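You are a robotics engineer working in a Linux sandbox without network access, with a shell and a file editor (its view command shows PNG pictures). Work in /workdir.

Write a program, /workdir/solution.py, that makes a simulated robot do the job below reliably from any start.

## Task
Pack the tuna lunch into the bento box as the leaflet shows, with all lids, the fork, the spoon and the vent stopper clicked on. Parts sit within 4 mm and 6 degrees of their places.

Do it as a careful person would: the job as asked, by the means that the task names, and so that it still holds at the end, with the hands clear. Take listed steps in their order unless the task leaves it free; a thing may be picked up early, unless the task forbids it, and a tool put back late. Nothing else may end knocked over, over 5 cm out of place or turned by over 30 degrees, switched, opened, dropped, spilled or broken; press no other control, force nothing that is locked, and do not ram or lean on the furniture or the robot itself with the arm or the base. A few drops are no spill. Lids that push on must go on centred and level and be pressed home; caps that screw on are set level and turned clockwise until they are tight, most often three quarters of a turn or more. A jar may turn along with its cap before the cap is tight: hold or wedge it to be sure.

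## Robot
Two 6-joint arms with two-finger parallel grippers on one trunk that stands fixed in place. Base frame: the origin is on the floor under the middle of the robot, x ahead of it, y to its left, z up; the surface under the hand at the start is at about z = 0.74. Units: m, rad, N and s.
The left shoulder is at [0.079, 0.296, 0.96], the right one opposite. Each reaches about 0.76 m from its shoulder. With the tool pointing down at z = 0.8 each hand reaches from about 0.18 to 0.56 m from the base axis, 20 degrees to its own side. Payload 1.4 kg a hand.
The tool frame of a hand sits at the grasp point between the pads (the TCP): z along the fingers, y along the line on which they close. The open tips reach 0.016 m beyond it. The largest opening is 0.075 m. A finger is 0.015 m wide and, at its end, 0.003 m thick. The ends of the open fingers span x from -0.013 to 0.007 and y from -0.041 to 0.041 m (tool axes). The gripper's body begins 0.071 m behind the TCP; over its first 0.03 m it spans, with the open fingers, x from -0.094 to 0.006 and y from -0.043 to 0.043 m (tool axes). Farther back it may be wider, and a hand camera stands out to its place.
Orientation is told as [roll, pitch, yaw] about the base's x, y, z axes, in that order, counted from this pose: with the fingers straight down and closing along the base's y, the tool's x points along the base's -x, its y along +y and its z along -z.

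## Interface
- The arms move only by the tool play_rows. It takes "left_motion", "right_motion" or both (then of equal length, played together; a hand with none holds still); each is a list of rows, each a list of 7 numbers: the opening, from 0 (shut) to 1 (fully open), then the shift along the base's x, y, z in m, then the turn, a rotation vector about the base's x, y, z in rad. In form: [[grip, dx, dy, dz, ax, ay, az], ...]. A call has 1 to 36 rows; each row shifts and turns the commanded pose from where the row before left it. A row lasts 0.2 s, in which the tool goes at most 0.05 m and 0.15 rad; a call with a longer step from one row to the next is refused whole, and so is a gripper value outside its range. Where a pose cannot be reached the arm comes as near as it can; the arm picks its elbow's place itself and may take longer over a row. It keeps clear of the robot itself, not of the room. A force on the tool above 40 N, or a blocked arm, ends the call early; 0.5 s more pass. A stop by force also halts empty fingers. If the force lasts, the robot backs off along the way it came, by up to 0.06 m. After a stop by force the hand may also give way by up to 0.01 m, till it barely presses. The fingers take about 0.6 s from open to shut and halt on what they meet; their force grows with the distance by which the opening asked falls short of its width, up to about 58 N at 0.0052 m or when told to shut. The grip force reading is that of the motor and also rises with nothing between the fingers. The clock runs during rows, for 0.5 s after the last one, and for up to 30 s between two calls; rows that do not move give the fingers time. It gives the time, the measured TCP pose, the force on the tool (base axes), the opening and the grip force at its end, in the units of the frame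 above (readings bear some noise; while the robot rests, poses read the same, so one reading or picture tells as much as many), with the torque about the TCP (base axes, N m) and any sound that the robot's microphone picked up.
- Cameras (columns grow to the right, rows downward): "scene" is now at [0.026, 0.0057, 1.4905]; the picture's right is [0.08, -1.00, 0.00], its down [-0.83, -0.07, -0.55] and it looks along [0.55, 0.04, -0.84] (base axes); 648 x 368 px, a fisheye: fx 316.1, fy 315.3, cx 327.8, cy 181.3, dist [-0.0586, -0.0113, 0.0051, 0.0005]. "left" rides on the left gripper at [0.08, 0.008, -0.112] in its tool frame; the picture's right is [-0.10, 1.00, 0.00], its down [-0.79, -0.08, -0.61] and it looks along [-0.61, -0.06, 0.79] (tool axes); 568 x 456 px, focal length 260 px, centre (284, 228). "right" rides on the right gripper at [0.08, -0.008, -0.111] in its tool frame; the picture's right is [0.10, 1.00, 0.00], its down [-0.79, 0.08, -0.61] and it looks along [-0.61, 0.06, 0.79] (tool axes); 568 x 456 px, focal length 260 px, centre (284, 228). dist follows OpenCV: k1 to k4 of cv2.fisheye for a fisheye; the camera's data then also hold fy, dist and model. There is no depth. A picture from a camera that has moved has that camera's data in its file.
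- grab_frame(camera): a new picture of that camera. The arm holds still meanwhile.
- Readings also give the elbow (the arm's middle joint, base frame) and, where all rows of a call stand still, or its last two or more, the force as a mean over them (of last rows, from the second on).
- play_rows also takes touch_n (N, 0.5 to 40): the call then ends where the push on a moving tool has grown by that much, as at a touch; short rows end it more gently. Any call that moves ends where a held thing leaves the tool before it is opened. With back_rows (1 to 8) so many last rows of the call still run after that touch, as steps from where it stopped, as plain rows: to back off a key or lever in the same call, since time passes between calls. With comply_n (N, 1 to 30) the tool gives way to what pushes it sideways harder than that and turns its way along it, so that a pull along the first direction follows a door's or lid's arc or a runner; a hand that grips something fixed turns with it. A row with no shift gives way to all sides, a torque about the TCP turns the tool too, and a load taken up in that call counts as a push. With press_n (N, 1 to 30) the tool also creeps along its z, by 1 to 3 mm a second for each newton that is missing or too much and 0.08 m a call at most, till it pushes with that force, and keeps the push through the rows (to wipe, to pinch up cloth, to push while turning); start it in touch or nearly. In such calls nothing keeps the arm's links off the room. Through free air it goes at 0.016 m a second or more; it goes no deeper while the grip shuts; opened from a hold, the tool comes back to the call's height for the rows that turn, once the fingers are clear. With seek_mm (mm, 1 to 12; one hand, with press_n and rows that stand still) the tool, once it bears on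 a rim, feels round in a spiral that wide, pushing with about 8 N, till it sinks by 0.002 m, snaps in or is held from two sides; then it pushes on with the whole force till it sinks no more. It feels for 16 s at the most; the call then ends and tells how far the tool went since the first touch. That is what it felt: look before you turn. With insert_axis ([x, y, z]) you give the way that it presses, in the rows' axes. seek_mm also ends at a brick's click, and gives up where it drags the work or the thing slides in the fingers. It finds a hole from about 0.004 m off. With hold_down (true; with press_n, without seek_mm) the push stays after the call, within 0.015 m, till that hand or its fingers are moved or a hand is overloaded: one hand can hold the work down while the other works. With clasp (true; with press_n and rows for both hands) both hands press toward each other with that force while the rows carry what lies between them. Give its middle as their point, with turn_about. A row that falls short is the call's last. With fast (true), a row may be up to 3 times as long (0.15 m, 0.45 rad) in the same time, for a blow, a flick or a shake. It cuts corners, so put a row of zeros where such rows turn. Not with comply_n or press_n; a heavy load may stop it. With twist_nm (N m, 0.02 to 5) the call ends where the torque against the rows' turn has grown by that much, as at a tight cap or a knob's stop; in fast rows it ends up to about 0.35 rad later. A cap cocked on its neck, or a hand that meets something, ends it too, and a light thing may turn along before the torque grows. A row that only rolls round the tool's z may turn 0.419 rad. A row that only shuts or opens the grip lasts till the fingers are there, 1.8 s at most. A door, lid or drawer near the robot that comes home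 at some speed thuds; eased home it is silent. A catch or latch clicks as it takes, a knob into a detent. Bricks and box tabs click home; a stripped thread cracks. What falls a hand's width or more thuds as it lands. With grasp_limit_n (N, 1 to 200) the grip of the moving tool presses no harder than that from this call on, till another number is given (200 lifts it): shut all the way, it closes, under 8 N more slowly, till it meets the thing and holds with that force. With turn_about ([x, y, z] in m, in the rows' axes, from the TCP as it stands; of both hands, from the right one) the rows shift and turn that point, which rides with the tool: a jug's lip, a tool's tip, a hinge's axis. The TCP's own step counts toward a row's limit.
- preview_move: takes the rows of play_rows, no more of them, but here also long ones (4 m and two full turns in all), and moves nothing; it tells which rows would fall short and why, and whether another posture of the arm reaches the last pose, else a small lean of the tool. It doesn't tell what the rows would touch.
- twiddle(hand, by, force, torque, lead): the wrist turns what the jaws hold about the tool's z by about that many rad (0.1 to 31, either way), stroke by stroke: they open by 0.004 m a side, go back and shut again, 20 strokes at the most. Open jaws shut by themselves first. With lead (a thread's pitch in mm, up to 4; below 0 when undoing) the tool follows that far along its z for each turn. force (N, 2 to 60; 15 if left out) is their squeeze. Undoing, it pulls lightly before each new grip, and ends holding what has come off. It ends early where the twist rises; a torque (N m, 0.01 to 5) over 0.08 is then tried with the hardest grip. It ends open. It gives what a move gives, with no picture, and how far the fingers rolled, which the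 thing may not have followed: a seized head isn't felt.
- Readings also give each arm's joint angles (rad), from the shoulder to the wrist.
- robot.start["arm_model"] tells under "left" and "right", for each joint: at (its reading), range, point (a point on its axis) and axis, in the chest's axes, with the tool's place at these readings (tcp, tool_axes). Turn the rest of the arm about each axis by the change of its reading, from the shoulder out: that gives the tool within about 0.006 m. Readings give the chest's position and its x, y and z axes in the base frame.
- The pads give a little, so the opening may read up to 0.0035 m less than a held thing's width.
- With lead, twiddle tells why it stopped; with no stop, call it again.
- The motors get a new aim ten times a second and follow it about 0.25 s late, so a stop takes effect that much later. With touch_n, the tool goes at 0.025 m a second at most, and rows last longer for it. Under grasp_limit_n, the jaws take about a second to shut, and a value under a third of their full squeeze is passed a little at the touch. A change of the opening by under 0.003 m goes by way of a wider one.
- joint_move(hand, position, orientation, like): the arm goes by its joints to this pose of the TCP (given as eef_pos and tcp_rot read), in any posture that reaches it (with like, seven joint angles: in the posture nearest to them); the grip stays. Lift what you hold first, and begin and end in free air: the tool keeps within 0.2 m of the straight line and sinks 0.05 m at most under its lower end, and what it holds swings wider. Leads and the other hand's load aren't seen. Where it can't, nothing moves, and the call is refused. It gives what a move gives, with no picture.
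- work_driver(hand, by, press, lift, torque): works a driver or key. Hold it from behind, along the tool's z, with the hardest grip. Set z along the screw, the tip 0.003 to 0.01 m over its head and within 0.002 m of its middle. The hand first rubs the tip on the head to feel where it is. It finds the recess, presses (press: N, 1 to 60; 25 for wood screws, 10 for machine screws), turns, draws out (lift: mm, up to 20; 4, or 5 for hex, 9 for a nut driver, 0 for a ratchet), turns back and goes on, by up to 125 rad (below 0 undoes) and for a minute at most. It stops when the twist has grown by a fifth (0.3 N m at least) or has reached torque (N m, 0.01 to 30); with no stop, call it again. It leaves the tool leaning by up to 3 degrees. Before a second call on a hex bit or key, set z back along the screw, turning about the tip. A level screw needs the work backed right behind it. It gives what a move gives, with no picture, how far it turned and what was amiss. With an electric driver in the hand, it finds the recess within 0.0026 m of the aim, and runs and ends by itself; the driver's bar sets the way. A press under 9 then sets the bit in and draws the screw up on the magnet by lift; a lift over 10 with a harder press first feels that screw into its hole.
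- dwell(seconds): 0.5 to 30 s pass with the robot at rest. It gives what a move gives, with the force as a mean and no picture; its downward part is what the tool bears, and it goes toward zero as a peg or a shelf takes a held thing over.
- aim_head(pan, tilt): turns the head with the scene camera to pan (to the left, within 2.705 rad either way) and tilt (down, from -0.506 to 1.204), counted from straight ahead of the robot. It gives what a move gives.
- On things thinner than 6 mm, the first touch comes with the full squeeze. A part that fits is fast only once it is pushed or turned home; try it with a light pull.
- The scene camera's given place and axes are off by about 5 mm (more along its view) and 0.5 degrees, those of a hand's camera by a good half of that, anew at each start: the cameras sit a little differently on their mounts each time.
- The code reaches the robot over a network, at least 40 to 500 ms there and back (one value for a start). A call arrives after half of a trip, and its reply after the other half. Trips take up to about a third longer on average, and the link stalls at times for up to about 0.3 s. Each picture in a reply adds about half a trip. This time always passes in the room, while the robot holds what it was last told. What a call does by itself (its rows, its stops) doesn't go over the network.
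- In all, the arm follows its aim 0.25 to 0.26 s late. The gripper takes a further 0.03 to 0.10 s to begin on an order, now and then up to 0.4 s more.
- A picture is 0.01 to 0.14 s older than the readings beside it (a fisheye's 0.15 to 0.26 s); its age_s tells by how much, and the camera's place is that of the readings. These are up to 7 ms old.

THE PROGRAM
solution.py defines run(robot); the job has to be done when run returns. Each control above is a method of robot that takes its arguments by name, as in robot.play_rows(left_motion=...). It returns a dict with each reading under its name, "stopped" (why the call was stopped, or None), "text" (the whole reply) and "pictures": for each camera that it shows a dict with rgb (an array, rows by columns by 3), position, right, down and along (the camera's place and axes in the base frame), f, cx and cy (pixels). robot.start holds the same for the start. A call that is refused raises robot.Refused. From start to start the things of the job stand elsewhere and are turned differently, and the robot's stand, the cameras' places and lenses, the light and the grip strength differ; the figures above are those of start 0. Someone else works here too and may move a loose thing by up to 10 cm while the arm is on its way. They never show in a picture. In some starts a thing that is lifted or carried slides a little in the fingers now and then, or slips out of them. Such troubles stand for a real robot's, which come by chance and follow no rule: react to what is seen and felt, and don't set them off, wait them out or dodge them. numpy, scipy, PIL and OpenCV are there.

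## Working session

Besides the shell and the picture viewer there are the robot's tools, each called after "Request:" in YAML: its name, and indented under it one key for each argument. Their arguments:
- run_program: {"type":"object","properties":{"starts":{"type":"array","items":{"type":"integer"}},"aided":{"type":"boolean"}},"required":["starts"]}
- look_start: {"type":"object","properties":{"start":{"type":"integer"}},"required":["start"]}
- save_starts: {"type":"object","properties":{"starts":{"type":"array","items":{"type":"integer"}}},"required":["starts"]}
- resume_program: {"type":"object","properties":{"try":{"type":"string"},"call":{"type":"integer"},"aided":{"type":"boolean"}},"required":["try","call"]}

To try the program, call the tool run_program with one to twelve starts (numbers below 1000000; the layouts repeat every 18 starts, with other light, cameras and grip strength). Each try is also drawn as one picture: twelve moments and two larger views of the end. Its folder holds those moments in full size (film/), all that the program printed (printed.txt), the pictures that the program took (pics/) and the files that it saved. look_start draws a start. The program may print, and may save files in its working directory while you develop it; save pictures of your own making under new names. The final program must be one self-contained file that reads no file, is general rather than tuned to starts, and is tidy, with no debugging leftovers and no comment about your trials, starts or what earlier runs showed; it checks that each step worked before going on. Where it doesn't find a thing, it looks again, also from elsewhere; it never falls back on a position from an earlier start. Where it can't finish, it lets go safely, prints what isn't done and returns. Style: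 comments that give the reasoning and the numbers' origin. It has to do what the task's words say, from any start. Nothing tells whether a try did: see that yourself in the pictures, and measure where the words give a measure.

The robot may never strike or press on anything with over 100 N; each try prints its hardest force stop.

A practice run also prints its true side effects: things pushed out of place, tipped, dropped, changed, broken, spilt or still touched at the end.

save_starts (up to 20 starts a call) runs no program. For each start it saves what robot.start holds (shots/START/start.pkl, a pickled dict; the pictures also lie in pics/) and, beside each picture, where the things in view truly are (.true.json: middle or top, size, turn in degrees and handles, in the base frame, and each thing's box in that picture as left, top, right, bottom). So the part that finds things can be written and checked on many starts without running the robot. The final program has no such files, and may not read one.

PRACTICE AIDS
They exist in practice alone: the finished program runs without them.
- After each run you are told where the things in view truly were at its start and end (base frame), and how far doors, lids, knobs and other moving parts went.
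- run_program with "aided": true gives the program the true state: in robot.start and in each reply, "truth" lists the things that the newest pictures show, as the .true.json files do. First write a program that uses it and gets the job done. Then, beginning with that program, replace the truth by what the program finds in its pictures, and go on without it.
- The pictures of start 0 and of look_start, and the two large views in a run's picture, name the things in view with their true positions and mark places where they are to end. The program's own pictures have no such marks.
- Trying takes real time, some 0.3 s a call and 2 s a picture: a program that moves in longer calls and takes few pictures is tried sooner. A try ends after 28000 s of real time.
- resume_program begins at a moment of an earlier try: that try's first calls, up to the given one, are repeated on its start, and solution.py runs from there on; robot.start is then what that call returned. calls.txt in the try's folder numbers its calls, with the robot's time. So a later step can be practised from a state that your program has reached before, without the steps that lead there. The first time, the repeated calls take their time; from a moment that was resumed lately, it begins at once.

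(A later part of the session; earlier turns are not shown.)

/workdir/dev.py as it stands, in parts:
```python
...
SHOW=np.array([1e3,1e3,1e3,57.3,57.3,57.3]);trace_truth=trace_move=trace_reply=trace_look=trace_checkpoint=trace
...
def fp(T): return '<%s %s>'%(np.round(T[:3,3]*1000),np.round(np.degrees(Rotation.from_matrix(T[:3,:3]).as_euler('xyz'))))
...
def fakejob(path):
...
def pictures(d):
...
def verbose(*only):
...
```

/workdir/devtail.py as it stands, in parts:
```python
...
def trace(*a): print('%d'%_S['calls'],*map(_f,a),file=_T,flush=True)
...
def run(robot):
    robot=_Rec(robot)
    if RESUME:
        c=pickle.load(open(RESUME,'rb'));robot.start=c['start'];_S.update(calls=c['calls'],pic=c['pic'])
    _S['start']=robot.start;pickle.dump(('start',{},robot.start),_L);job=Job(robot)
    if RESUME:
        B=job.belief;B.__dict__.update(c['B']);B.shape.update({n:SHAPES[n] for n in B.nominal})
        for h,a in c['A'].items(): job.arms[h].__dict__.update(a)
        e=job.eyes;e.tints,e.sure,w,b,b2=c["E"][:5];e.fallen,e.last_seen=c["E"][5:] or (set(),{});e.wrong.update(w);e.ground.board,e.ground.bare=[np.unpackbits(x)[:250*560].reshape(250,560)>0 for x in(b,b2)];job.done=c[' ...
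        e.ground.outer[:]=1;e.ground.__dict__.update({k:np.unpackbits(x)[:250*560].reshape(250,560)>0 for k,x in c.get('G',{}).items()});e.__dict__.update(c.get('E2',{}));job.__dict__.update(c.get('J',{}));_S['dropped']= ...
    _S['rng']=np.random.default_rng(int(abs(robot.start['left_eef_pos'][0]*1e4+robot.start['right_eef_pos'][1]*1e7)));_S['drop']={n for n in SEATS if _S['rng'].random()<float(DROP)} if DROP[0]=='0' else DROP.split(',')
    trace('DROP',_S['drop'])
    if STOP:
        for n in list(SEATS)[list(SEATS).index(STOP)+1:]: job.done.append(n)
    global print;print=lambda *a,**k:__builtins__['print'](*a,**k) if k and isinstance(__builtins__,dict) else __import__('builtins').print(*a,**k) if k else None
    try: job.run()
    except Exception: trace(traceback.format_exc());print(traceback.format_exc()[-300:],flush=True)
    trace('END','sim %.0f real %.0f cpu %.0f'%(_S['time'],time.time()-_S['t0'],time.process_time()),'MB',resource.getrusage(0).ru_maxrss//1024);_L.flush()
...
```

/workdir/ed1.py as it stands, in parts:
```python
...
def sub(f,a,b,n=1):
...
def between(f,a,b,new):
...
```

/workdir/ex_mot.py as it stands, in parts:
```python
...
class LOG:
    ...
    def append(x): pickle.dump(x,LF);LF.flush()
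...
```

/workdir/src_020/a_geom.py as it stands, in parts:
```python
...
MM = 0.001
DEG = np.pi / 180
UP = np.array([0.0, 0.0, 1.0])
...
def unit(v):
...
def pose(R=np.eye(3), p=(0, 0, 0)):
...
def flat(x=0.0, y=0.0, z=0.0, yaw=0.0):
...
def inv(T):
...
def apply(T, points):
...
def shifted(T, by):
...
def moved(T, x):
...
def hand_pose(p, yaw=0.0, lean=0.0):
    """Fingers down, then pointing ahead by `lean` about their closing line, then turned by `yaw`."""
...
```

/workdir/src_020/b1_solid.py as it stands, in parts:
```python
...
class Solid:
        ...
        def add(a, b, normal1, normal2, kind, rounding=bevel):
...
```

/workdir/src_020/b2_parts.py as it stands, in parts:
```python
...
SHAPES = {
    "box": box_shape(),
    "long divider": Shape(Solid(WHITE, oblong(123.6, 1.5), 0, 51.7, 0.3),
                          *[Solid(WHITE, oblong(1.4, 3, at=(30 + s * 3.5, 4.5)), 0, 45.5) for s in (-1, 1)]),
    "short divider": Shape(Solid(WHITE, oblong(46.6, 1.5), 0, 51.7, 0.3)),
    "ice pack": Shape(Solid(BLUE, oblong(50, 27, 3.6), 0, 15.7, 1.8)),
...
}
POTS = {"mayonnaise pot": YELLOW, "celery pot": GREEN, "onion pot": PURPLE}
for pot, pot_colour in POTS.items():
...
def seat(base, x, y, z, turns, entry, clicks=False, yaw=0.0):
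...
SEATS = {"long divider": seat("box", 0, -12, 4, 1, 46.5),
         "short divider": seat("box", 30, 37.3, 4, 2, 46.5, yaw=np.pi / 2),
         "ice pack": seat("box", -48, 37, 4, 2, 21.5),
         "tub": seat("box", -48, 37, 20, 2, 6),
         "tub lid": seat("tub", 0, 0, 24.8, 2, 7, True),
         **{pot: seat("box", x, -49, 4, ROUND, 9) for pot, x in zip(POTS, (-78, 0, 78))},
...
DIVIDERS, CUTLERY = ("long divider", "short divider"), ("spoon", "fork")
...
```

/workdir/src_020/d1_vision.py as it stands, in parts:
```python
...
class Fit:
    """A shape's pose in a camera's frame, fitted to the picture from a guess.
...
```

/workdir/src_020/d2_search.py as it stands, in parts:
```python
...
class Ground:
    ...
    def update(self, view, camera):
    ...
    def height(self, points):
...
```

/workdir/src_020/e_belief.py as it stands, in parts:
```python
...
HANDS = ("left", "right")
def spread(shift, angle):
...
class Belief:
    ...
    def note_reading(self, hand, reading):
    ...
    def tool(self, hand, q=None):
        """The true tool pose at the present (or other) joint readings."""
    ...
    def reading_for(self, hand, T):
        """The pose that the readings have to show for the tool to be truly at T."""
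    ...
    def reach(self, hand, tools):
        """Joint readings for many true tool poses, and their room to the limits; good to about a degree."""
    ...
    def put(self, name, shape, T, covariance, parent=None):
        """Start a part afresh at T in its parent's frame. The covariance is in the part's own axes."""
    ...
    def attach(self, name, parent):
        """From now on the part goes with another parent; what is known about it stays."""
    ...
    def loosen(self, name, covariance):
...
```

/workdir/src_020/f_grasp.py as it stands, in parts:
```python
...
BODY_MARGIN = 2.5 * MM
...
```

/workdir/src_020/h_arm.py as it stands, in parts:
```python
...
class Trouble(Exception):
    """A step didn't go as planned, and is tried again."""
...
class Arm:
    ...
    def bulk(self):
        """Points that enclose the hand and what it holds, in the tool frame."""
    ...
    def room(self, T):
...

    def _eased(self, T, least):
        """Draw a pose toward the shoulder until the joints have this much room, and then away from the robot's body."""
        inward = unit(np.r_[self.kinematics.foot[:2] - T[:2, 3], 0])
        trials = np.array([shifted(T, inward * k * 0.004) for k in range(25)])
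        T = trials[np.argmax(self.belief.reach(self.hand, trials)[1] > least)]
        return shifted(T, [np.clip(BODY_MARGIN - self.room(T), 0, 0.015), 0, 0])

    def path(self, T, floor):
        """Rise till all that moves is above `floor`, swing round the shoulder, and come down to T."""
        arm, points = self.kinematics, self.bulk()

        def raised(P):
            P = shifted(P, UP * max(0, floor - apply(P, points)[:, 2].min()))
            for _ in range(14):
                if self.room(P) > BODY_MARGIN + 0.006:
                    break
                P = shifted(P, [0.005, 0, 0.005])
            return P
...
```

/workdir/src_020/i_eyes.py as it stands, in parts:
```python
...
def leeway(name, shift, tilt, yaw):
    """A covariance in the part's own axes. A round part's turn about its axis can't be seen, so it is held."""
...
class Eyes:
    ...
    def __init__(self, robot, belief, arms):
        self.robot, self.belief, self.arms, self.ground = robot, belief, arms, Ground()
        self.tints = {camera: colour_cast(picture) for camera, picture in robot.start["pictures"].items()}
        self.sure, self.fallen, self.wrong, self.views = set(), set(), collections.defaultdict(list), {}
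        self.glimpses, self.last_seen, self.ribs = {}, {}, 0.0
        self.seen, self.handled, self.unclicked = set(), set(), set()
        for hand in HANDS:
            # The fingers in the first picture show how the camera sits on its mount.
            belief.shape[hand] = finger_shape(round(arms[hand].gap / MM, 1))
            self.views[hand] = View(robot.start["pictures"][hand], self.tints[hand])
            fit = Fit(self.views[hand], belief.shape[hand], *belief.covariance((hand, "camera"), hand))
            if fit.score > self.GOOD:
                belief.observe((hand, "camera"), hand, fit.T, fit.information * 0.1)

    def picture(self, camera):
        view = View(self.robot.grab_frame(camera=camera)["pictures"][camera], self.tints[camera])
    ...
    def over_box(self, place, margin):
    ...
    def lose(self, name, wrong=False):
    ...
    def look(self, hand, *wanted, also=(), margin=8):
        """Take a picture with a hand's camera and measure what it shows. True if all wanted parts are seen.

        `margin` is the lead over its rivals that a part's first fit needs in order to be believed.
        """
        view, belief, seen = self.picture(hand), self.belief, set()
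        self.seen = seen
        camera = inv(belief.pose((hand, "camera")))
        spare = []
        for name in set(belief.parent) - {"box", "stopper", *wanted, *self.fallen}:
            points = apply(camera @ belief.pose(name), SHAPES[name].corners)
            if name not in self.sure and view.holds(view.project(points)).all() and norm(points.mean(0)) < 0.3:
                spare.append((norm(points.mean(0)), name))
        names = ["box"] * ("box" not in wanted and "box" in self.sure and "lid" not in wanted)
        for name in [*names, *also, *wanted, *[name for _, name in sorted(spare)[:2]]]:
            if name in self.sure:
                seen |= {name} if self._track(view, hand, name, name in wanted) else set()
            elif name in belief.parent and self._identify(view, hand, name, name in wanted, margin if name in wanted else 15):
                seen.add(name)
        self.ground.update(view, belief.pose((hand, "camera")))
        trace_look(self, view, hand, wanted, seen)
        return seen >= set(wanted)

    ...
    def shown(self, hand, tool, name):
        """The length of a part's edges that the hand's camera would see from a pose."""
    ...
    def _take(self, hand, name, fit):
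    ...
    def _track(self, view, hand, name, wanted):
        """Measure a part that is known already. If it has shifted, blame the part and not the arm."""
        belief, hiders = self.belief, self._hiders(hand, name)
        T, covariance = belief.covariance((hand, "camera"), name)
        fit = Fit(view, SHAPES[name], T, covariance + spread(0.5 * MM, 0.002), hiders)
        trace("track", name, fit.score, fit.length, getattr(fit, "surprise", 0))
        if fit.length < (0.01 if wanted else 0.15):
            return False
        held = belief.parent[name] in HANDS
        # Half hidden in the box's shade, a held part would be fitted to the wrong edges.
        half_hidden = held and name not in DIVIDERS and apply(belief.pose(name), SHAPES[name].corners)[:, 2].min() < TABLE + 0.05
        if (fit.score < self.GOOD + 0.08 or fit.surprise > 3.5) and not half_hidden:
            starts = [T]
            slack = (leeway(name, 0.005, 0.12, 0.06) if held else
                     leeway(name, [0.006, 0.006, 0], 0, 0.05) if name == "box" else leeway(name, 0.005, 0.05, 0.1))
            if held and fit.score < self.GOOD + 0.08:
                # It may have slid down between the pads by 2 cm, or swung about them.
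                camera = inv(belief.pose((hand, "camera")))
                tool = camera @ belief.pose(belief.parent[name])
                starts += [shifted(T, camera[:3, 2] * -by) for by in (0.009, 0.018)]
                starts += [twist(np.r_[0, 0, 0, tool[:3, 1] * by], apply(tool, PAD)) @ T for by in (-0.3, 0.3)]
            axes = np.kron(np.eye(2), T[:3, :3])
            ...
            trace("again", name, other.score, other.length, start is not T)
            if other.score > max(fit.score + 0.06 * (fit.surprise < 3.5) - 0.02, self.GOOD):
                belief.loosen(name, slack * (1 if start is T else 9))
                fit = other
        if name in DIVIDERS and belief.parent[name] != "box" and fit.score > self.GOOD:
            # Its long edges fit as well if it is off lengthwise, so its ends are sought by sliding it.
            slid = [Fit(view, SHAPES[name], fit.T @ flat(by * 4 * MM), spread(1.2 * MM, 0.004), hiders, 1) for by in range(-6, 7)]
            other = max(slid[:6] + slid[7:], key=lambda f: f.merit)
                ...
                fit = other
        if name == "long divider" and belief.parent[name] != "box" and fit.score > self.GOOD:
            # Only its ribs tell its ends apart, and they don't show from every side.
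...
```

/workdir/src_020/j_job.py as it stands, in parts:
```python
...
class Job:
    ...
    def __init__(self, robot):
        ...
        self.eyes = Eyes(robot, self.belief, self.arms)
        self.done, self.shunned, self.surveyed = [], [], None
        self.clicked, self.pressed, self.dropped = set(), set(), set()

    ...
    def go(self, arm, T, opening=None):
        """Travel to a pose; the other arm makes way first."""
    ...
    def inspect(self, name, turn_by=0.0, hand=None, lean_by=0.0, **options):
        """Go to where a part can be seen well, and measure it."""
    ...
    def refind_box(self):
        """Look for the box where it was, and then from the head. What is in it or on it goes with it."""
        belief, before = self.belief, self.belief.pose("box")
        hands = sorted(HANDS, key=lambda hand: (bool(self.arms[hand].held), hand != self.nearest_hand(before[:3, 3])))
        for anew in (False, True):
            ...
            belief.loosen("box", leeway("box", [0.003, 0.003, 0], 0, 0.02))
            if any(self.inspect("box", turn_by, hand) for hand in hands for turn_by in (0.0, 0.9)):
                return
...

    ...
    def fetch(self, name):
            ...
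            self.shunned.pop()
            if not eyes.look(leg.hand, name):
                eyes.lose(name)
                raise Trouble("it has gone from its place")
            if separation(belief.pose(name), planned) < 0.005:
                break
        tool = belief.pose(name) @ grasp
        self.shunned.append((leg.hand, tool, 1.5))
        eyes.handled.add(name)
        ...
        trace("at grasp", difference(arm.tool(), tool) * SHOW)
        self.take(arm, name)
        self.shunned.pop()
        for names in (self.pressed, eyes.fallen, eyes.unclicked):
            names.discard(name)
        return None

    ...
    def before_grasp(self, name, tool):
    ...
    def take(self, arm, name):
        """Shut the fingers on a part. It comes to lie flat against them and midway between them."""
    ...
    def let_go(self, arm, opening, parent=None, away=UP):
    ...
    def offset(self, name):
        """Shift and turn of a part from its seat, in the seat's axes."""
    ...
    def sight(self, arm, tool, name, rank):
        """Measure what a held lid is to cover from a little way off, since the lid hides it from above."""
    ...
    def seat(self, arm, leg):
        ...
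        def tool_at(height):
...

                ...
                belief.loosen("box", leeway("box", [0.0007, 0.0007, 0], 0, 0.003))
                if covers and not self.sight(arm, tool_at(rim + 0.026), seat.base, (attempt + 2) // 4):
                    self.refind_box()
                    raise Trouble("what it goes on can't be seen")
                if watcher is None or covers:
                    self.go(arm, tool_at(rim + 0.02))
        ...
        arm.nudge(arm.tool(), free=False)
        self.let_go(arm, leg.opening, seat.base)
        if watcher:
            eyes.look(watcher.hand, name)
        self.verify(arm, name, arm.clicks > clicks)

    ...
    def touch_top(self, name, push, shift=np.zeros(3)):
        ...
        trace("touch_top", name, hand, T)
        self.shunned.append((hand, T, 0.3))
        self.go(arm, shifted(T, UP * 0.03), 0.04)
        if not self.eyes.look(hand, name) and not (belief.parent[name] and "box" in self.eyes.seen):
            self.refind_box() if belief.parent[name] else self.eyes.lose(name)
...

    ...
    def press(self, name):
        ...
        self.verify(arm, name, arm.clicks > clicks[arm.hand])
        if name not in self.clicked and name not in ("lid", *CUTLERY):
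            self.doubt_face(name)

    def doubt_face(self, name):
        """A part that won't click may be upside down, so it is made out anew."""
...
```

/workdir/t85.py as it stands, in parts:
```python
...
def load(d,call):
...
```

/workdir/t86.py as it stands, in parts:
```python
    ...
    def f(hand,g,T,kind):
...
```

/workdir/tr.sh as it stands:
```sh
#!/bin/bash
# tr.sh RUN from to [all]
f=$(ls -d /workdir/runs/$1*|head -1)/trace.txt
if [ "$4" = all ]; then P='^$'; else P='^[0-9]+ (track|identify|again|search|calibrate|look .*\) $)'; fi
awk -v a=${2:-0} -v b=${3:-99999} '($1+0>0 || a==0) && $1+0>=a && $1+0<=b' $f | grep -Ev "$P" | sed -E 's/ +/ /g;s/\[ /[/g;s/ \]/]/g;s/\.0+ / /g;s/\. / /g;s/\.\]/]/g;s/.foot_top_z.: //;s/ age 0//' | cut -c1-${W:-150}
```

View /workdir/v/a.png

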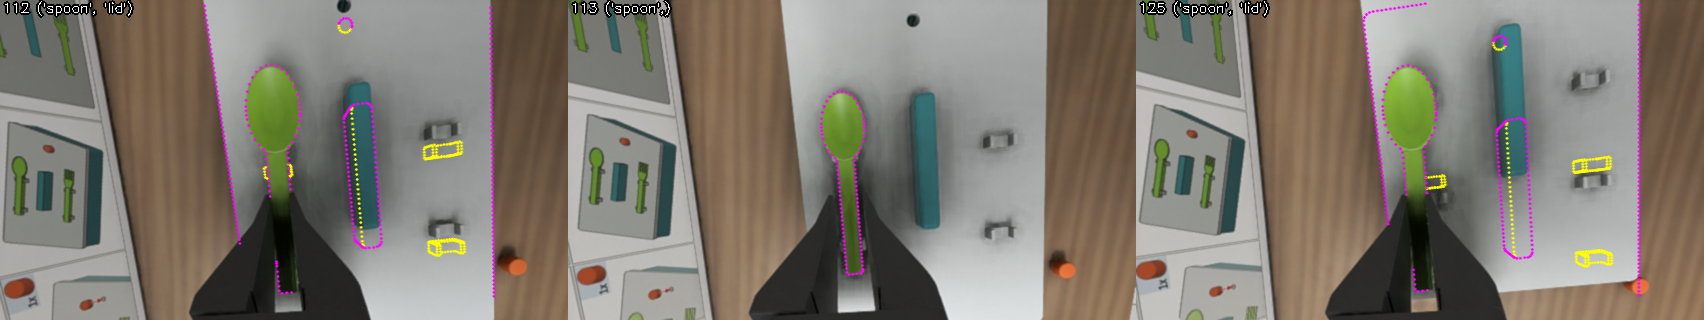

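```bash
cd /workdir && cat > e11.py <<'E'
from ed1 import *
# --- path: never leave a waypoint out of reach
between('h_arm','    def _eased(self, T, least):','    def path(self, T, floor):','''    def _eased(self, T, least):
        """Draw a pose toward the shoulder until the joints have this much room, and then away from the robot's body.

        A wrist at its limit would drop the hand, so a hand that leans too far back is also tipped forward.
        """
        inward, points = unit(np.r_[self.kinematics.foot[:2] - T[:2, 3], 0]), self.bulk()
        draws, tips = np.arange(25) * 0.004, np.arange(16) * 0.05
        tipped = np.array([moved(T, np.r_[0, 0, 0, np.cross(UP, inward) * tip]) for tip in tips])
        lowest = np.array([apply(P, points)[:, 2].min() for P in tipped])
        tipped[:, 2, 3] += np.maximum(lowest[0] - lowest, 0)
        trials = np.repeat(tipped[:, None], len(draws), 1)
        trials[..., :3, 3] += draws[:, None] * inward
        cost = draws + (0.04 * (tips > 0) + 0.4 * tips)[:, None] + 9 * (self.belief.reach(self.hand, trials)[1] <= least)
        T = trials.reshape(-1, 4, 4)[np.argmin(cost)]
        return shifted(T, [np.clip(BODY_MARGIN - self.room(T), 0, 0.015), 0, 0])

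''')
# --- eyes
sub('i_eyes','self.seen, self.handled, self.unclicked = set(), set(), set()','self.seen, self.handled, self.clicked, self.unclicked = set(), set(), set(), set()')
sub('i_eyes','''        names = ["box"] * ("box" not in wanted and "box" in self.sure and "lid" not in wanted)
''','''        landmark = "lid" if "lid" in self.clicked else "box"
        names = [landmark] * (landmark in self.sure and not {"box", "lid"} & set(wanted))
''')
sub('i_eyes','''        self.ground.update(view, belief.pose((hand, "camera")))
        trace_look''','''        seen |= {"box"} if landmark in seen else set()
        self.ground.update(view, belief.pose((hand, "camera")))
        trace_look''')
sub('i_eyes','''        held = belief.parent[name] in HANDS
''','''        held, first = belief.parent[name] in HANDS, fit
        loose = "box" if name == "lid" and name in self.clicked else name  # what has moved, if it is seen elsewhere
        # In the box's shade hardly more of a pot shows than its rim; but nothing else in there has its colour.
        good = 0.2 if name in POTS and self.over_box(belief.pose(name)[:3, 3], 0) else self.GOOD
''')
sub('i_eyes','''if (fit.score < self.GOOD + 0.08 or fit.surprise > 3.5) and not half_hidden:''','''if (fit.score < good + 0.08 or fit.surprise > 3.5) and not half_hidden:''')
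sub('i_eyes','''if name == "box" else leeway(name, 0.005, 0.05, 0.1))
            if held and fit.score < self.GOOD + 0.08:''','''if loose == "box" else leeway(name, 0.005, 0.05, 0.1))
            if held and fit.score < good + 0.08:''')
sub('i_eyes','''(fit.surprise < 3.5) - 0.02, self.GOOD):
                belief.loosen(name, slack''','''(fit.surprise < 3.5) - 0.02, good):
                belief.loosen(loose, slack''')
between('i_eyes','''        if name in DIVIDERS and belief.parent[name] != "box" and fit.score > self.GOOD:
            # Its long''','''        if name == "long divider" and belief.parent''','''        # Long edges fit as well if a thing is off lengthwise, so its ends are sought by sliding it.
        steps = (6 * (belief.parent[name] != "box") if name in DIVIDERS else
                 20 * (not held and (fit is not first or name == "lid" and fit.score < 0.5)) * (name in ("box", "lid")))
        if steps and fit.score > 0.22:
            slid = [Fit(view, SHAPES[name], fit.T @ flat(k * 4 * MM), spread(1.2 * MM, 0.004), hiders, 1) for k in range(-steps, steps + 1)]
            other = max(slid[:steps] + slid[steps + 1:], key=lambda f: f.merit)
            if other.merit > max(slid[steps].merit, fit.merit) + 7 + 0.02 * other.length / (3 * MM) * (name not in DIVIDERS):
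                trace("slid", name, (inv(fit.T) @ other.T)[0, 3] * 1000, fit.merit, other.merit, other.score)
                belief.loosen(loose, leeway(name, [0.004 * steps, 0.002, 0], 0, 0.02 * (name not in DIVIDERS)))
                fit = other if name in DIVIDERS else Fit(view, SHAPES[name], other.T, spread(2 * MM, 0.015), hiders)
''')
sub('i_eyes','''        if fit.score > self.GOOD:
            self._take(hand, name, fit)
        return fit.score > self.GOOD
''','''        if fit.score > good:
            self._take(hand, name, fit)
        return fit.score > good
''')
# --- job
sub('j_job','''        self.done, self.shunned, self.surveyed = [], [], None
        self.clicked, self.pressed, self.dropped = set(), set(), set()''','''        self.done, self.shunned, self.surveyed, self.sighted = [], [], None, None
        self.clicked, self.pressed, self.dropped = self.eyes.clicked, set(), set()''')
sub('j_job','''            if not eyes.look(leg.hand, name):
                eyes.lose(name)
                raise Trouble("it has gone from its place")
''','''            if not eyes.look(leg.hand, name):
                # From here something taller may hide it.
                if eyes.shown(leg.hand, arm.tool(), name) > SHAPES[name].radius * 3 or not self.inspect(name, 0.5, leg.hand):
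                    eyes.lose(name)
                    raise Trouble("it has gone from its place")
                self.go(arm, self.before_grasp(name, belief.pose(name) @ grasp), leg.opening)
''')
sub('j_job','''        self.take(arm, name)
        self.shunned.pop()
        for names''','''        self.take(arm, name)
        self.shunned.pop()
        self.sighted = None
        for names''')
sub('j_job','''                if covers and not self.sight(arm, tool_at(rim + 0.026), seat.base, (attempt + 2) // 4):
                    self.refind_box()
                    raise Trouble("what it goes on can't be seen")
''','''                if covers and (attempt or self.sighted != name):
                    if not self.sight(arm, tool_at(rim + 0.026), seat.base, (attempt + 2) // 4):
                        self.refind_box()
                        raise Trouble("what it goes on can't be seen")
                    self.sighted = name
''')
sub('j_job','''        self.let_go(arm, leg.opening, seat.base)
        if watcher:''','''        self.let_go(arm, leg.opening, seat.base)
        if leg.short:  # it has dropped the rest of the way
            belief.nominal[name] = shifted(belief.nominal[name], -UP * np.clip(height(), 0, leg.short + 0.002))
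        if watcher:''')
sub('j_job','''        self.shunned.append((hand, T, 0.3))
        self.go(arm, shifted(T, UP * 0.03), 0.04)
''','''        self.shunned.append((hand, T, 2.0))
        self.go(arm, shifted(T, UP * 0.03), 0.04)
        self.shunned[-1] = hand, T, 0.3  # it got there; should it be needed again, another posture gets its turn
''')
sub('j_job','''        if name not in self.clicked and name not in ("lid", *CUTLERY):
            self.doubt_face(name)
''','''        if name not in self.clicked and SEATS[name].base == "lid":  # the lid may have been misjudged from so near
            self.refind_box()
        if name not in self.clicked and name not in ("lid", *CUTLERY):
            self.doubt_face(name)
''')
sub('j_job','''            if any(self.inspect("box", turn_by, hand) for hand in hands for turn_by in (0.0, 0.9)):''','''            if any(self.inspect(shown, turn_by, hand) for hand in hands for turn_by in (0.0, 0.9)):''')
sub('j_job','''        belief, before = self.belief, self.belief.pose("box")
''','''        belief, before, shown = self.belief, self.belief.pose("box"), "lid" if "lid" in self.clicked else "box"
''')
E
python e11.py && echo ok && sed -i "s/job.clicked=c.get('clicked',set())/job.clicked.update(c.get('clicked',set()))/" devtail.py && cat ed1.py | head -20 && cat t84.py t86.py
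```

```text
ok
import re
def sub(f,a,b,n=1):
    p='/workdir/src/'+f.removesuffix('.py')+'.py';s=open(p).read()
    assert s.count(a)>=1,(f,a)
    assert n==0 or s.count(a)==n,(f,a,s.count(a))
    open(p,'w').write(s.replace(a,b))
def between(f,a,b,new):
    p='/workdir/src/'+f.removesuffix('.py')+'.py';s=open(p).read();i=s.index(a);j=s.index(b,i) if b else len(s)
    open(p,'w').write(s[:i]+new+s[j:])
from t72 import *
d,call,name=sys.argv[1],int(sys.argv[2]),sys.argv[3]
ck=max((int(f.split('_')[-1][:-4]),f) for f in glob.glob(d+'/ck_*') if int(f.split('_')[-1][:-4])<=call)[1]
B,G,c=checkpoint(ck);W=at(d,call)
for m,T in W.items():
    B.put(m,SHAPES[m],T,spread(.001,.01))
for n in B.parent: print(n,fp(B.pose(n)),fp(inv(B.pose('box'))@B.pose(n)) if norm((B.pose(n)-B.pose('box'))[:2,3])<.17 else '',n in c['E'][1])
"""t86.py runs/X call name [hand]: planner at a call with the last head picture; hand = holds it as at the next look"""
from t85 import *
def load2(d,call,name=None,hand=None):
    B,G,c=load(d,call);n0=0;pic=None;rd={}
    for n,k,r in records(d):
        if n in('move','look','start'): continue
        n0+=1
        if n0>call: break
        if n=='grab_frame' and k['camera']=='scene': pic=r['pictures']['scene']
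        if n in('play_rows','joint_move'): rd=r
    for h in HANDS: B.note_reading(h,tool_reading(rd,h))
    v=View(pic,c['E'][0]['scene']);B.head=v.given;G.update(v,B.pose(('scene','camera')))
    if hand: B.attach(name,hand)
    return B,G,c
if __name__=='__main__':
    d,call,name=sys.argv[1],int(sys.argv[2]),sys.argv[3];B,G,c=load2(d,call,name,*sys.argv[4:5])
    print(fp(B.pose(name)),fp(B.pose(SEATS[name].base)))
    R=Route(B,G,name);log=collections.Counter();cc=R._collision_cost
    def f(hand,g,T,kind):
        r=cc(hand,g,T,kind);log[hand,int(kind),bool(np.isfinite(r[0]))]+=1;return r
    R._collision_cost=f;t=time.time();L=R.find();print(time.time()-t,dict(log),len(R._stopovers(False)),'stops')
    for l in L or []: print(l.hand,l.kind,fp(l.pose),fp(l.pose@l.grasp@pose(FINGERS_DOWN)))
    show(groundmap(B,G),'v/b.png')
```

```bash
cd /workdir && export OMP_NUM_THREADS=1 OPENBLAS_NUM_THREADS=1 && cat > t89.py <<'E'
"""replay of single looks"""
from dev import *
import dev
def stage(d,pic,P=None,keep=()):
    P=P or pictures(d);hand,p,k=P[pic]
    ck=max((int(f.split('_')[-1][:-4]),f) for f in glob.glob(d+'/ck_*') if int(f.split('_')[-1][:-4])<=k['call'])[1]
    job=fakejob(ck);B,e=job.belief,job.eyes;c=pickle.load(open(ck,'rb'));e.clicked.update(c['clicked']);e.fallen=c['E'][5];e.last_seen=c['E'][6];e.__dict__.update(c['E2'])
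    e.ground.__dict__.update({k:np.unpackbits(x)[:250*560].reshape(250,560)>0 for k,x in c['G'].items()})
    job.robot.next=p;job.arms[hand].gap=k['gap'];e.picture(hand);C=B.pose((hand,'camera'))
    for m in sorted(k['W'],key=lambda m:(m!='box',list(SEATS).index(m) if m in SEATS else 0)):
        par=B.parent.get(m) if B.parent.get(m) not in HANDS else None
        if m not in keep: B.put(m,SHAPES[m],inv(B.pose(par))@C@k['W'][m],spread(.0007,.004),par)
    return job,hand,k
if __name__=='__main__':
    dev.verbose('track','again','slid')
    d='runs/020_start74';P=pictures(d)
    for pic in 112,125:
        job,hand,k=stage(d,pic,P);job.belief.attach('spoon',hand);t=time.time();job.eyes.look(hand,'lid');print(fp(job.belief.pose('lid')),fp(job.belief.pose('box')),time.time()-t)
    for d,pics in ('runs/020_start90',(69,70,71)),('runs/020_start77',(76,77)):
        P=pictures(d)
        for pic in pics:
            job,hand,k=stage(d,pic,P);n='mayonnaise pot';job.eyes.sure.add(n);job.belief.loosen(n,leeway(n,[.001,.001,.003],.02,.01));print(job.eyes.look(hand,n),job.offset(n)*SHOW)
    # path
    job=fakejob('runs/020_start74/ck_507.pkl');arm=job.arms['left'];B=job.belief
    A=hand_pose((.475,.431,.773),-65*DEG,33*DEG);B.note_reading('left',B.reading_for('left',A));t=time.time()
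    for T in arm.path(hand_pose((.587,.119,.855),96*DEG,29*DEG),.865)[::2]: print(fp(T),'%.2f'%B.reach('left',T)[1])
    print(time.time()-t)
E
python t89.py
```

```text
track lid 0.47 1.12 0.02
slid lid 12.06 62.29 129.79 0.66
<[534.  85. 795.] [ -0.  -0. -85.]> <[534.  85. 740.] [  0.   0. -87.]> 1.914578914642334
track lid 0.35 1.17 0.18
again lid 0.35 1.17 False
slid lid 54.70 20.59 146.25 0.67
<[530.  44. 795.] [ -0.   0. -81.]> <[539.  36. 740.] [  0.  -0. -85.]> 1.7204692363739014
track box 0.42 1.84 1.01
track mayonnaise pot 0.23 0.28 0.83
again mayonnaise pot 0.23 0.28 False
True [ 0.41 -0.17  3.93 -0.15 -0.66 -0.  ]
track box 0.47 2.47 1.20
track mayonnaise pot 0.28 0.28 0.92
True [ 0.44  0.12  3.91 -0.27 -0.53 -0.  ]
track box 0.37 2.72 0.78
again box 0.37 2.72 False
track mayonnaise pot 0.31 0.35 1.23
True [ 0.14 -0.04  2.92 -0.21 -0.62 -0.  ]
track box 0.47 2.87 0.86
track mayonnaise pot 0.26 0.33 0.96
again mayonnaise pot 0.23 0.31 False
True [-0.18 -1.    1.49 -0.12 -0.03 -0.  ]
track box 0.43 2.70 0.46
track mayonnaise pot 0.26 0.32 1.02
again mayonnaise pot 0.28 0.32 False
True [ 0.06 -1.36  1.74 -0.01  0.02  0.  ]
<[475. 431. 791.] [-180.   33.  115.]> 0.46
<[475. 431. 827.] [-180.   33.  115.]> 0.46
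<[475. 431. 863.] [-180.   33.  115.]> 0.45
<[492. 421. 881.] [-180.   33.  122.]> 0.50
<[523. 405. 881.] [-180.   32.  135.]> 0.67
<[550. 389. 881.] [-180.   32.  149.]> 0.66
<[573. 372. 881.] [-180.   32.  162.]> 0.62
<[592. 353. 881.] [-180.   31.  175.]> 0.54
<[605. 332. 881.] [-180.   31. -171.]> 0.45
<[614. 308. 881.] [-180.   31. -158.]> 0.32
<[618. 281. 881.] [-180.   30. -144.]> 0.16
<[609. 252. 882.] [-180.   30. -131.]> 0.04
<[581. 223. 882.] [-180.   30. -118.]> 0.04
<[543. 195. 882.] [-180.   29. -104.]> 0.03
<[506. 168. 883.] [-177.   28.  -89.]> 0.02
<[587. 119. 868.] [180.  29. -84.]> -0.80
0.18287277221679688
```

```bash
cd /workdir && export OMP_NUM_THREADS=1 OPENBLAS_NUM_THREADS=1 && W=170 ./tr.sh 020_start84 491 511 all | grep -E "search|identify|track lid"; python t84.py runs/020_start84 507 x | grep -E "^lid|^box"; python t85.py runs/020_start84 507 lid 0 | tail -6; python looks.py 020_start84 109 110 111 113 114 115; cat src/d2_search.py | sed -n 1,125p
```

```text
493 search left lid 0.235 <[440.5 241.5 745] [0 0 90]>
495 search scene lid 0.259 <[755.5 128 745] [0 0 98]>
495 search scene stopper 0.386 <[606.5 619.2 745] [0 0 -6]>
497 identify lid ((lid 165 0.330 8.800) (lid 165 0.320 6.400) (lid 0 0.210 2.000) (lid 0 0.200 2.000) (lid 79 0.080 2.000))
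499 identify lid ((lid 165 0.230 8.800) (lid 165 0.230 8.800) (lid 0 0.270 2.000) (lid 0 0.230 2.000) (lid 10 0.090 2.000))
501 identify lid ((lid 166 0.250 8.800) (lid 166 0.250 8.700) (lid 0 0.200 2.000) (lid 0 0.200 2.000) (lid 10 0.050 2.000))
503 search left lid 0.252 <[441.5 163.1 745] [0 0 90]>
505 identify lid ((lid 171 0.610 57.400) (lid 171 0.610 57.400) (lid 6 0.400 27.700) (lid 0 0.240 2.000) (lid 0 0.280 2.000))
507 identify lid ((lid 176 0.540 67.300) (lid 176 0.490 60.000) (lid 171 0.270 57.400) (lid 171 0.270 57.400) (lid 15 0.420 37.700))
509 track lid 0.365 0.554 1.566
511 track lid 0.400 0.518 1.316
box <[327. 221. 740.] [ 0.  0. 90.]> <[0. 0. 0.] [0. 0. 0.]> True
lid <[434. 198. 755.] [179.  -4.  92.]> <[ -22. -106.   15.] [179.  -4.   2.]> False
<[434. 198. 755.] [179.  -4.  92.]>
left 0 reachable
right 0 reachable


# ---------------------------------------------------------------- seeing: searching a picture for a silhouette

def on_plane(view, camera, pixels, height):
    """Where the rays through these pixels meet a level plane."""
    rays = view.rays(pixels) @ camera[:3, :3].T
    return camera[:3, 3] + rays * ((height - camera[2, 3]) / np.minimum(rays[:, 2], -1e-3))[:, None]


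def square(size):
    return np.ones((size, size), np.uint8)


def stencils(view, shape, T, scale):
    """For each colour of a shape its silhouette and a ring around that, with the window's corner."""
    corner = np.floor(view.project(apply(T, shape.corners)).min(0) * scale) - 4
    size = np.ceil(view.project(apply(T, shape.corners)).max(0) * scale) + 5 - corner

    def painted(*bodies):
        canvas = np.zeros(np.int32(size[::-1]), np.uint8)
        for points in bodies:
            hull = cv2.convexHull(np.float32(view.project(apply(T, points)) * scale - corner))
            cv2.fillConvexPoly(canvas, np.int32(hull * 16), 255, cv2.LINE_AA, 4)
        return np.float32(canvas) / 255

    result = {}
    for colour in {s.colour for s in shape.solids} - {DARK}:
        solids = [s for s in shape.solids if s.colour == colour]
        inside = painted(*[s.corners for s in solids if s.radius > 0.2 * solids[0].radius]) ** 2
        ring = cv2.dilate(inside, cv2.getStructuringElement(cv2.MORPH_ELLIPSE, (7, 7))) - np.sqrt(inside)
        ring = np.maximum(ring, 0) / np.maximum(ring, 0).sum()
        if solids[0].filling is not None and unit(T[:3, 3]) @ T[:3, 2] < -0.1:
            filling = painted(solids[0].filling) ** 4
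            inside *= 1 - 0.9 * filling
            if colour == WHITE:  # from straight above, a thin rim is all that shows of the tub itself
                result[TUNA] = filling / max(filling.sum(), 1), ring
        result[colour] = inside / inside.sum(), ring
    return result, corner


def alike(name, A, B, angle):
    """Whether two poses of a part are turned the same way, as far as its symmetry lets that be told."""
    turns, R = turns_of(name), A[:3, :3].T @ B[:3, :3]
    return tilt_of(R) < angle and (turns == ROUND or abs(wrap(yaw_of(R) * turns)) < angle * turns)


def flips(name, T):
    """The poses that differ for the job but give about the same silhouette."""
    return [T] + [flipped(name, T, axis) for axis in range(0 if name == "short divider" else 3 if turns_of(name) == 1 else 1)]


class Search:
    """Looks for things by their colour and silhouette in one picture."""

    PAD = 200

    def __init__(self, view, camera, fine=False):
        self.view, self.camera, self.maps = view, camera, {}
        self.scale = 1.0 if view.fisheye or fine else 0.5

    def _map(self, colour):
        if colour not in self.maps:
            match = self.view.likeness(colour)[:self.view.height]
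            if self.scale != 1:
                match = cv2.GaussianBlur(match, (0, 0), 0.8)[::2, ::2]
            self.maps[colour] = np.pad(match, self.PAD)
        return self.maps[colour]

    def erase(self, shape, T):
        """Take a thing that is accounted for out of the picture, so that nothing else is matched to it."""
        blurs = {WHITE, TUNA} if shape is SHAPES["lid"] else {WHITE, TUNA, RUST}  # blurred borders look like these
        for colour in {s.colour for s in shape.solids} | blurs:
            for solid in shape.solids:
                points = apply(inv(self.camera) @ T, solid.corners)
                if (points[:, 2] > 0.03).all() and (solid.colour == colour or shape is not SHAPES["box"]):
                    hull = cv2.convexHull(np.int32(np.round(self.view.project(points) * self.scale + self.PAD)))
                    cv2.fillConvexPoly(self._map(colour), hull, 0)
                    cv2.polylines(self._map(colour), [hull], True, 0, 3)

    def match(self, shape, T, reach):
        """Slide a silhouette by up to `reach` pixels; gives the best score and the pose that goes with it."""
        seen = inv(self.camera) @ T
        pixels = self.view.project(apply(seen, shape.corners)) * self.scale
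        limit = np.array([self.view.width, self.view.height]) * self.scale
        if (pixels < reach + 6 - self.PAD).any() or (pixels > limit + self.PAD - reach - 6).any():
            return 0.0, T
        masks, corner = stencils(self.view, shape, seen, self.scale)
        u, v = np.int32(corner) + self.PAD - reach
        total = 0
        for colour, (inside, ring) in masks.items():
            window = np.s_[v:v + len(ring) + 2 * reach, u:u + ring.shape[1] + 2 * reach]
            total += cv2.matchTemplate(self._map(colour)[window], inside - ring, cv2.TM_CCORR) / len(masks)
        _, score, _, at = cv2.minMaxLoc(total)
        middle = apply(T, shape.middle)
        pixel = self.view.project(apply(seen, shape.middle)) + (np.array(at) - reach) / self.scale
        return score, shifted(T, on_plane(self.view, self.camera, [pixel], middle[2])[0] - middle)

    def polish(self, shape, T, axes, steps):
        """Turn a silhouette about these axes by ever smaller steps (degrees) while that makes it fit better."""
        best = self.match(shape, T, 4)
        for step, axis in itertools.product(steps, axes):
            about, T = apply(best[1], shape.middle), best[1]
            best = max([best] + [self.match(shape, twist(np.r_[0, 0, 0, axis * a * DEG], about) @ T, 4) for a in (-step, step)],
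                       key=lambda t: t[0])
        return best

    def find(self, name, allowed, height=TABLE + 0.005, ways=(np.eye(4),)):
        """The best (score, pose) for a part that lies in one of these ways, at an `allowed` place within the arms' reach."""
        shape, step = SHAPES[name], 40
        grid = np.stack(np.meshgrid(np.arange(step / 2, self.view.width * self.scale, step),
                                    np.arange(step / 2, self.view.height * self.scale, step)), -1).reshape(-1, 2)
        colour = min(s.colour for s in shape.solids)  # the most telling of its colours
        present = cv2.dilate(cv2.blur(self._map(colour), (3, 3)), square(step + 6))
        grid = grid[present[np.int32(grid[:, 1]) + self.PAD, np.int32(grid[:, 0]) + self.PAD] > 0.3]
        found, turns = [], 1 if name in CUTLERY else max(turns_of(name), 2)
        for place in on_plane(self.view, self.camera, grid / self.scale, height) if len(grid) else []:
            if within_reach(place, 0.07):
                found += [self.match(shape, flat(*place, yaw * np.pi / 12) @ way, step // 2 + 1)
                          for way in ways for yaw in range(24 // turns)]
        best = []
        for score, T in sorted(found, key=lambda t: -t[0]):
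            known = sum(norm((T - other)[:2, 3]) < shape.radius for other in best)
            if score > 0.1 and len(best) < 8 and known < 2 and allowed(T[:3, 3]) and self._plausible(name, T):
                best.append(T)
```

View /workdir/v/a.png

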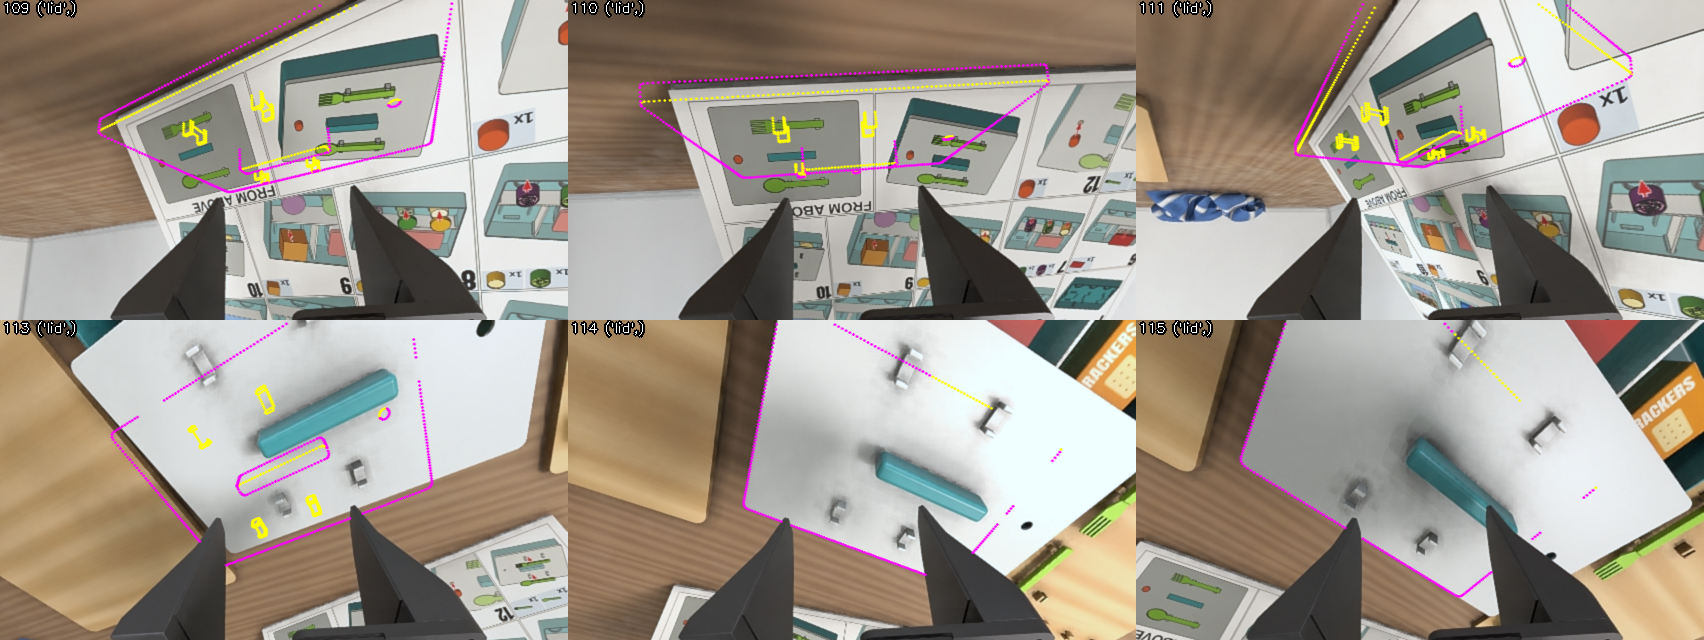

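```bash
cd /workdir && export OMP_NUM_THREADS=1 OPENBLAS_NUM_THREADS=1 && sed -n 125,200p src/d2_search.py; cat > t90.py <<'E'
from t89 import *
job=fakejob('runs/020_start74/ck_507.pkl');arm=job.arms['left'];B=job.belief
A=hand_pose((.475,.431,.773),-65*DEG,-33*DEG);B.note_reading('left',B.reading_for('left',A));t=time.time()
for T in arm.path(hand_pose((.587,.119,.855),96*DEG,-29*DEG),.865)[::2]: print(fp(T),'%.2f'%B.reach('left',T)[1])
E
python t90.py; grep -l "fallen lid" runs/*/trace.txt; grep -h -A2 "fallen lid" runs/*/trace.txt | grep truth | cut -c1-120
```

```text
                best.append(T)
        return max((self.polish(shape, T, [UP], (6, 2)) for T in best), key=lambda t: t[0], default=(0.0, None))

    def tumbled(self, name, place, levels):
        """The five poses that best explain the silhouette of a part that lies any way up near a place."""
        shape, turns, found = SHAPES[name], max(turns_of(name), 2), []
        pixel = self.view.project(apply(inv(self.camera), place))
        ways = [stance(name, tilt * DEG, k * np.pi / 6) for tilt in (30, 60, 90) for k in range(max(12 // turns, 1))]
        for level, way in itertools.product(levels, [stance(name), *ways]):
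            x, y, _ = on_plane(self.view, self.camera, [pixel], level + apply(way, shape.middle)[2])[0]
            found += [self.match(shape, flat(x, y, level, yaw * np.pi / 12) @ way, 24)
                      for yaw in range(24 // turns if way[2, 2] == 1 else 24)]
        best = []
        for _, T in sorted(found, key=lambda t: -t[0]):
            if len(best) < 5 and not any(alike(name, B, other, 0.6) for other in best for B in flips(name, T)):
                best.append(T)
        return [self.polish(shape, T, np.eye(3), (10, 5, 2))[1] for T in best]

    def _plausible(self, name, T):
        """Within reach, and not a drawing: the leaflet has neither wood nor box near it."""
        pixel = self.view.project(apply(inv(self.camera), T[:3, 3])) * self.scale
        (u, v), half = np.int32(pixel) + self.PAD, int(8 + 500 * SHAPES[name].radius)
        wood = self._map(WOOD)[max(v - half, 0):v + half, max(u - half, 0):u + half].mean()
        return within_reach(T[:3, 3]) and (wood > 0.15 or T[0, 3] < 0.55)

    def on_sheet(self, points):
        """Which points the head sees on the leaflet: a white patch, drawings and all, that is larger than the parts."""
        white = cv2.morphologyEx(np.uint8(self._map(WHITE) > 0.85), cv2.MORPH_CLOSE, square(15))
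        white = cv2.dilate(cv2.erode(white, square(41)), square(45))
        return (sample(white, self.view.project(apply(inv(self.camera), points)) + self.PAD) > 0) & (points[..., 0] > 0.55)


def within_reach(point, margin=0.0):
    x, y = point[0], point[1]
    return min(x - 0.15, y - WALL - 0.05, 0.74 - np.hypot(x - 0.079, abs(y) - 0.296)) > -margin


class Ground:
    """A map of the table top: where a board (10 mm thick) lies on it, where it is bare, and where the leaflet is."""

    CELL, CORNER, SIZE = 0.003, np.array([0.1, -0.8]), (250, 560)

    def __init__(self):
        self.board, self.bare, self.sheet, self.inner, self.outer = np.zeros((5, *self.SIZE), bool)
        cells = np.moveaxis(np.indices(self.SIZE), 0, -1)
        self.points = np.dstack([cells * self.CELL + self.CORNER, np.full(self.SIZE, TABLE + 0.007)])

    def update(self, view, camera):
        seen = apply(inv(camera), self.points)
        pixels = view.project(seen)
        wood = cv2.erode(view.likeness(WOOD) * (view.hsv[..., 1] < 0.62), square(3))
        shown = view.holds(pixels) & (seen[..., 2] > 0.03) & (sample(wood, pixels) > 0.35)
        shown &= norm(seen) < (2.0 if view.fisheye else 0.28)
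        self.board[shown] = sample(view.likeness(BAMBOO), pixels)[shown] > 0.5
        if view.fisheye:
            # A hand's own shadow can fool its camera, so it only sharpens the outlines that the head has seen.
            patches = cv2.findContours(cv2.medianBlur(np.uint8(self.board), 5), cv2.RETR_EXTERNAL, cv2.CHAIN_APPROX_SIMPLE)[0]
            patches = [patch for patch in patches if cv2.contourArea(patch) * self.CELL ** 2 > 0.005]
            inner, outer = np.zeros((2, *self.SIZE), np.uint8)
            for patch in patches:
                cv2.fillConvexPoly(inner, cv2.convexHull(patch), 1)
                cv2.fillConvexPoly(outer, np.int32(cv2.boxPoints(cv2.minAreaRect(patch))), 1)
            self.inner, self.outer = cv2.erode(inner, square(13)) > 0, cv2.dilate(outer, square(11)) > 0
            # The rack's stands are of the board's own wood; they show only by their sharp shading.
            light = np.log(cv2.GaussianBlur(view.hsv[..., 2], (0, 0), 0.8) + 0.02)
            self.bare = shown & (sample(cv2.morphologyEx(light, cv2.MORPH_GRADIENT, square(3)), pixels) < 0.2)
        self.board = self.board & self.outer | self.inner

    def at(self, layer, points):
        cells = np.clip(np.round((points[..., :2] - self.CORNER) / self.CELL).astype(int), 0, np.array(self.SIZE) - 1)
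        return layer[cells[..., 0], cells[..., 1]]

    def height(self, points):
        return TABLE + 0.01 * self.at(self.board, points)

    def _outline(self, shape, T):
<[475. 431. 791.] [180. -33. 115.]> 0.33
<[475. 431. 827.] [180. -33. 115.]> 0.24
<[475. 431. 864.] [180. -33. 115.]> 0.14
<[441. 413. 882.] [180. -33. 122.]> 0.08
<[383. 379. 882.] [180. -32. 135.]> 0.08
<[341. 349. 882.] [180. -32. 149.]> 0.07
<[333. 324. 882.] [179. -29. 163.]> 0.07
<[359. 298. 882.] [179. -23. 176.]> 0.08
<[365. 268. 883.] [-178.  -23. -172.]> 0.08
<[351. 245. 883.] [-178.  -28. -159.]> 0.07
<[366. 221. 882.] [ 180.  -30. -144.]> 0.08
<[418. 189. 882.] [ 180.  -30. -131.]> 0.08
<[476. 159. 882.] [ 180.  -30. -118.]> 0.08
<[529. 135. 882.] [ 180.  -29. -104.]> 0.10
<[571. 121. 882.] [180. -29. -91.]> 0.08
<[587. 119. 868.] [-180.  -29.  -84.]> 0.13
runs/012_start27/trace.txt
runs/019_start56/trace.txt
runs/019_start62/trace.txt
runs/019_start71/trace.txt
runs/020_start84/trace.txt
655 truth lid [-339.   -48.3   33. ] yaw 79.0 {'tilt': 3, 'foot_top_z': [0.75, 0.797]} age 0 box (0.536 0.106 0.771) -87
541 truth lid [  78.6 -345.    37. ] yaw -161.0 {'tilt': 5, 'foot_top_z': [0.75, 0.804]} age 0 box (0.442 0.054 0.771) 1
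571 truth lid [-49.3 131.2  56. ] yaw 4.0 {'tilt': 25, 'foot_top_z': [0.74, 0.851]} age 0 box (0.423 0.151 0.771) -91.00
493 truth lid [ -9. -76.  76.] yaw 0.0 {'tilt': 5, 'foot_top_z': [0.787, 0.845]} age 0 box (0.334 0.220 0.771) 90.000
```

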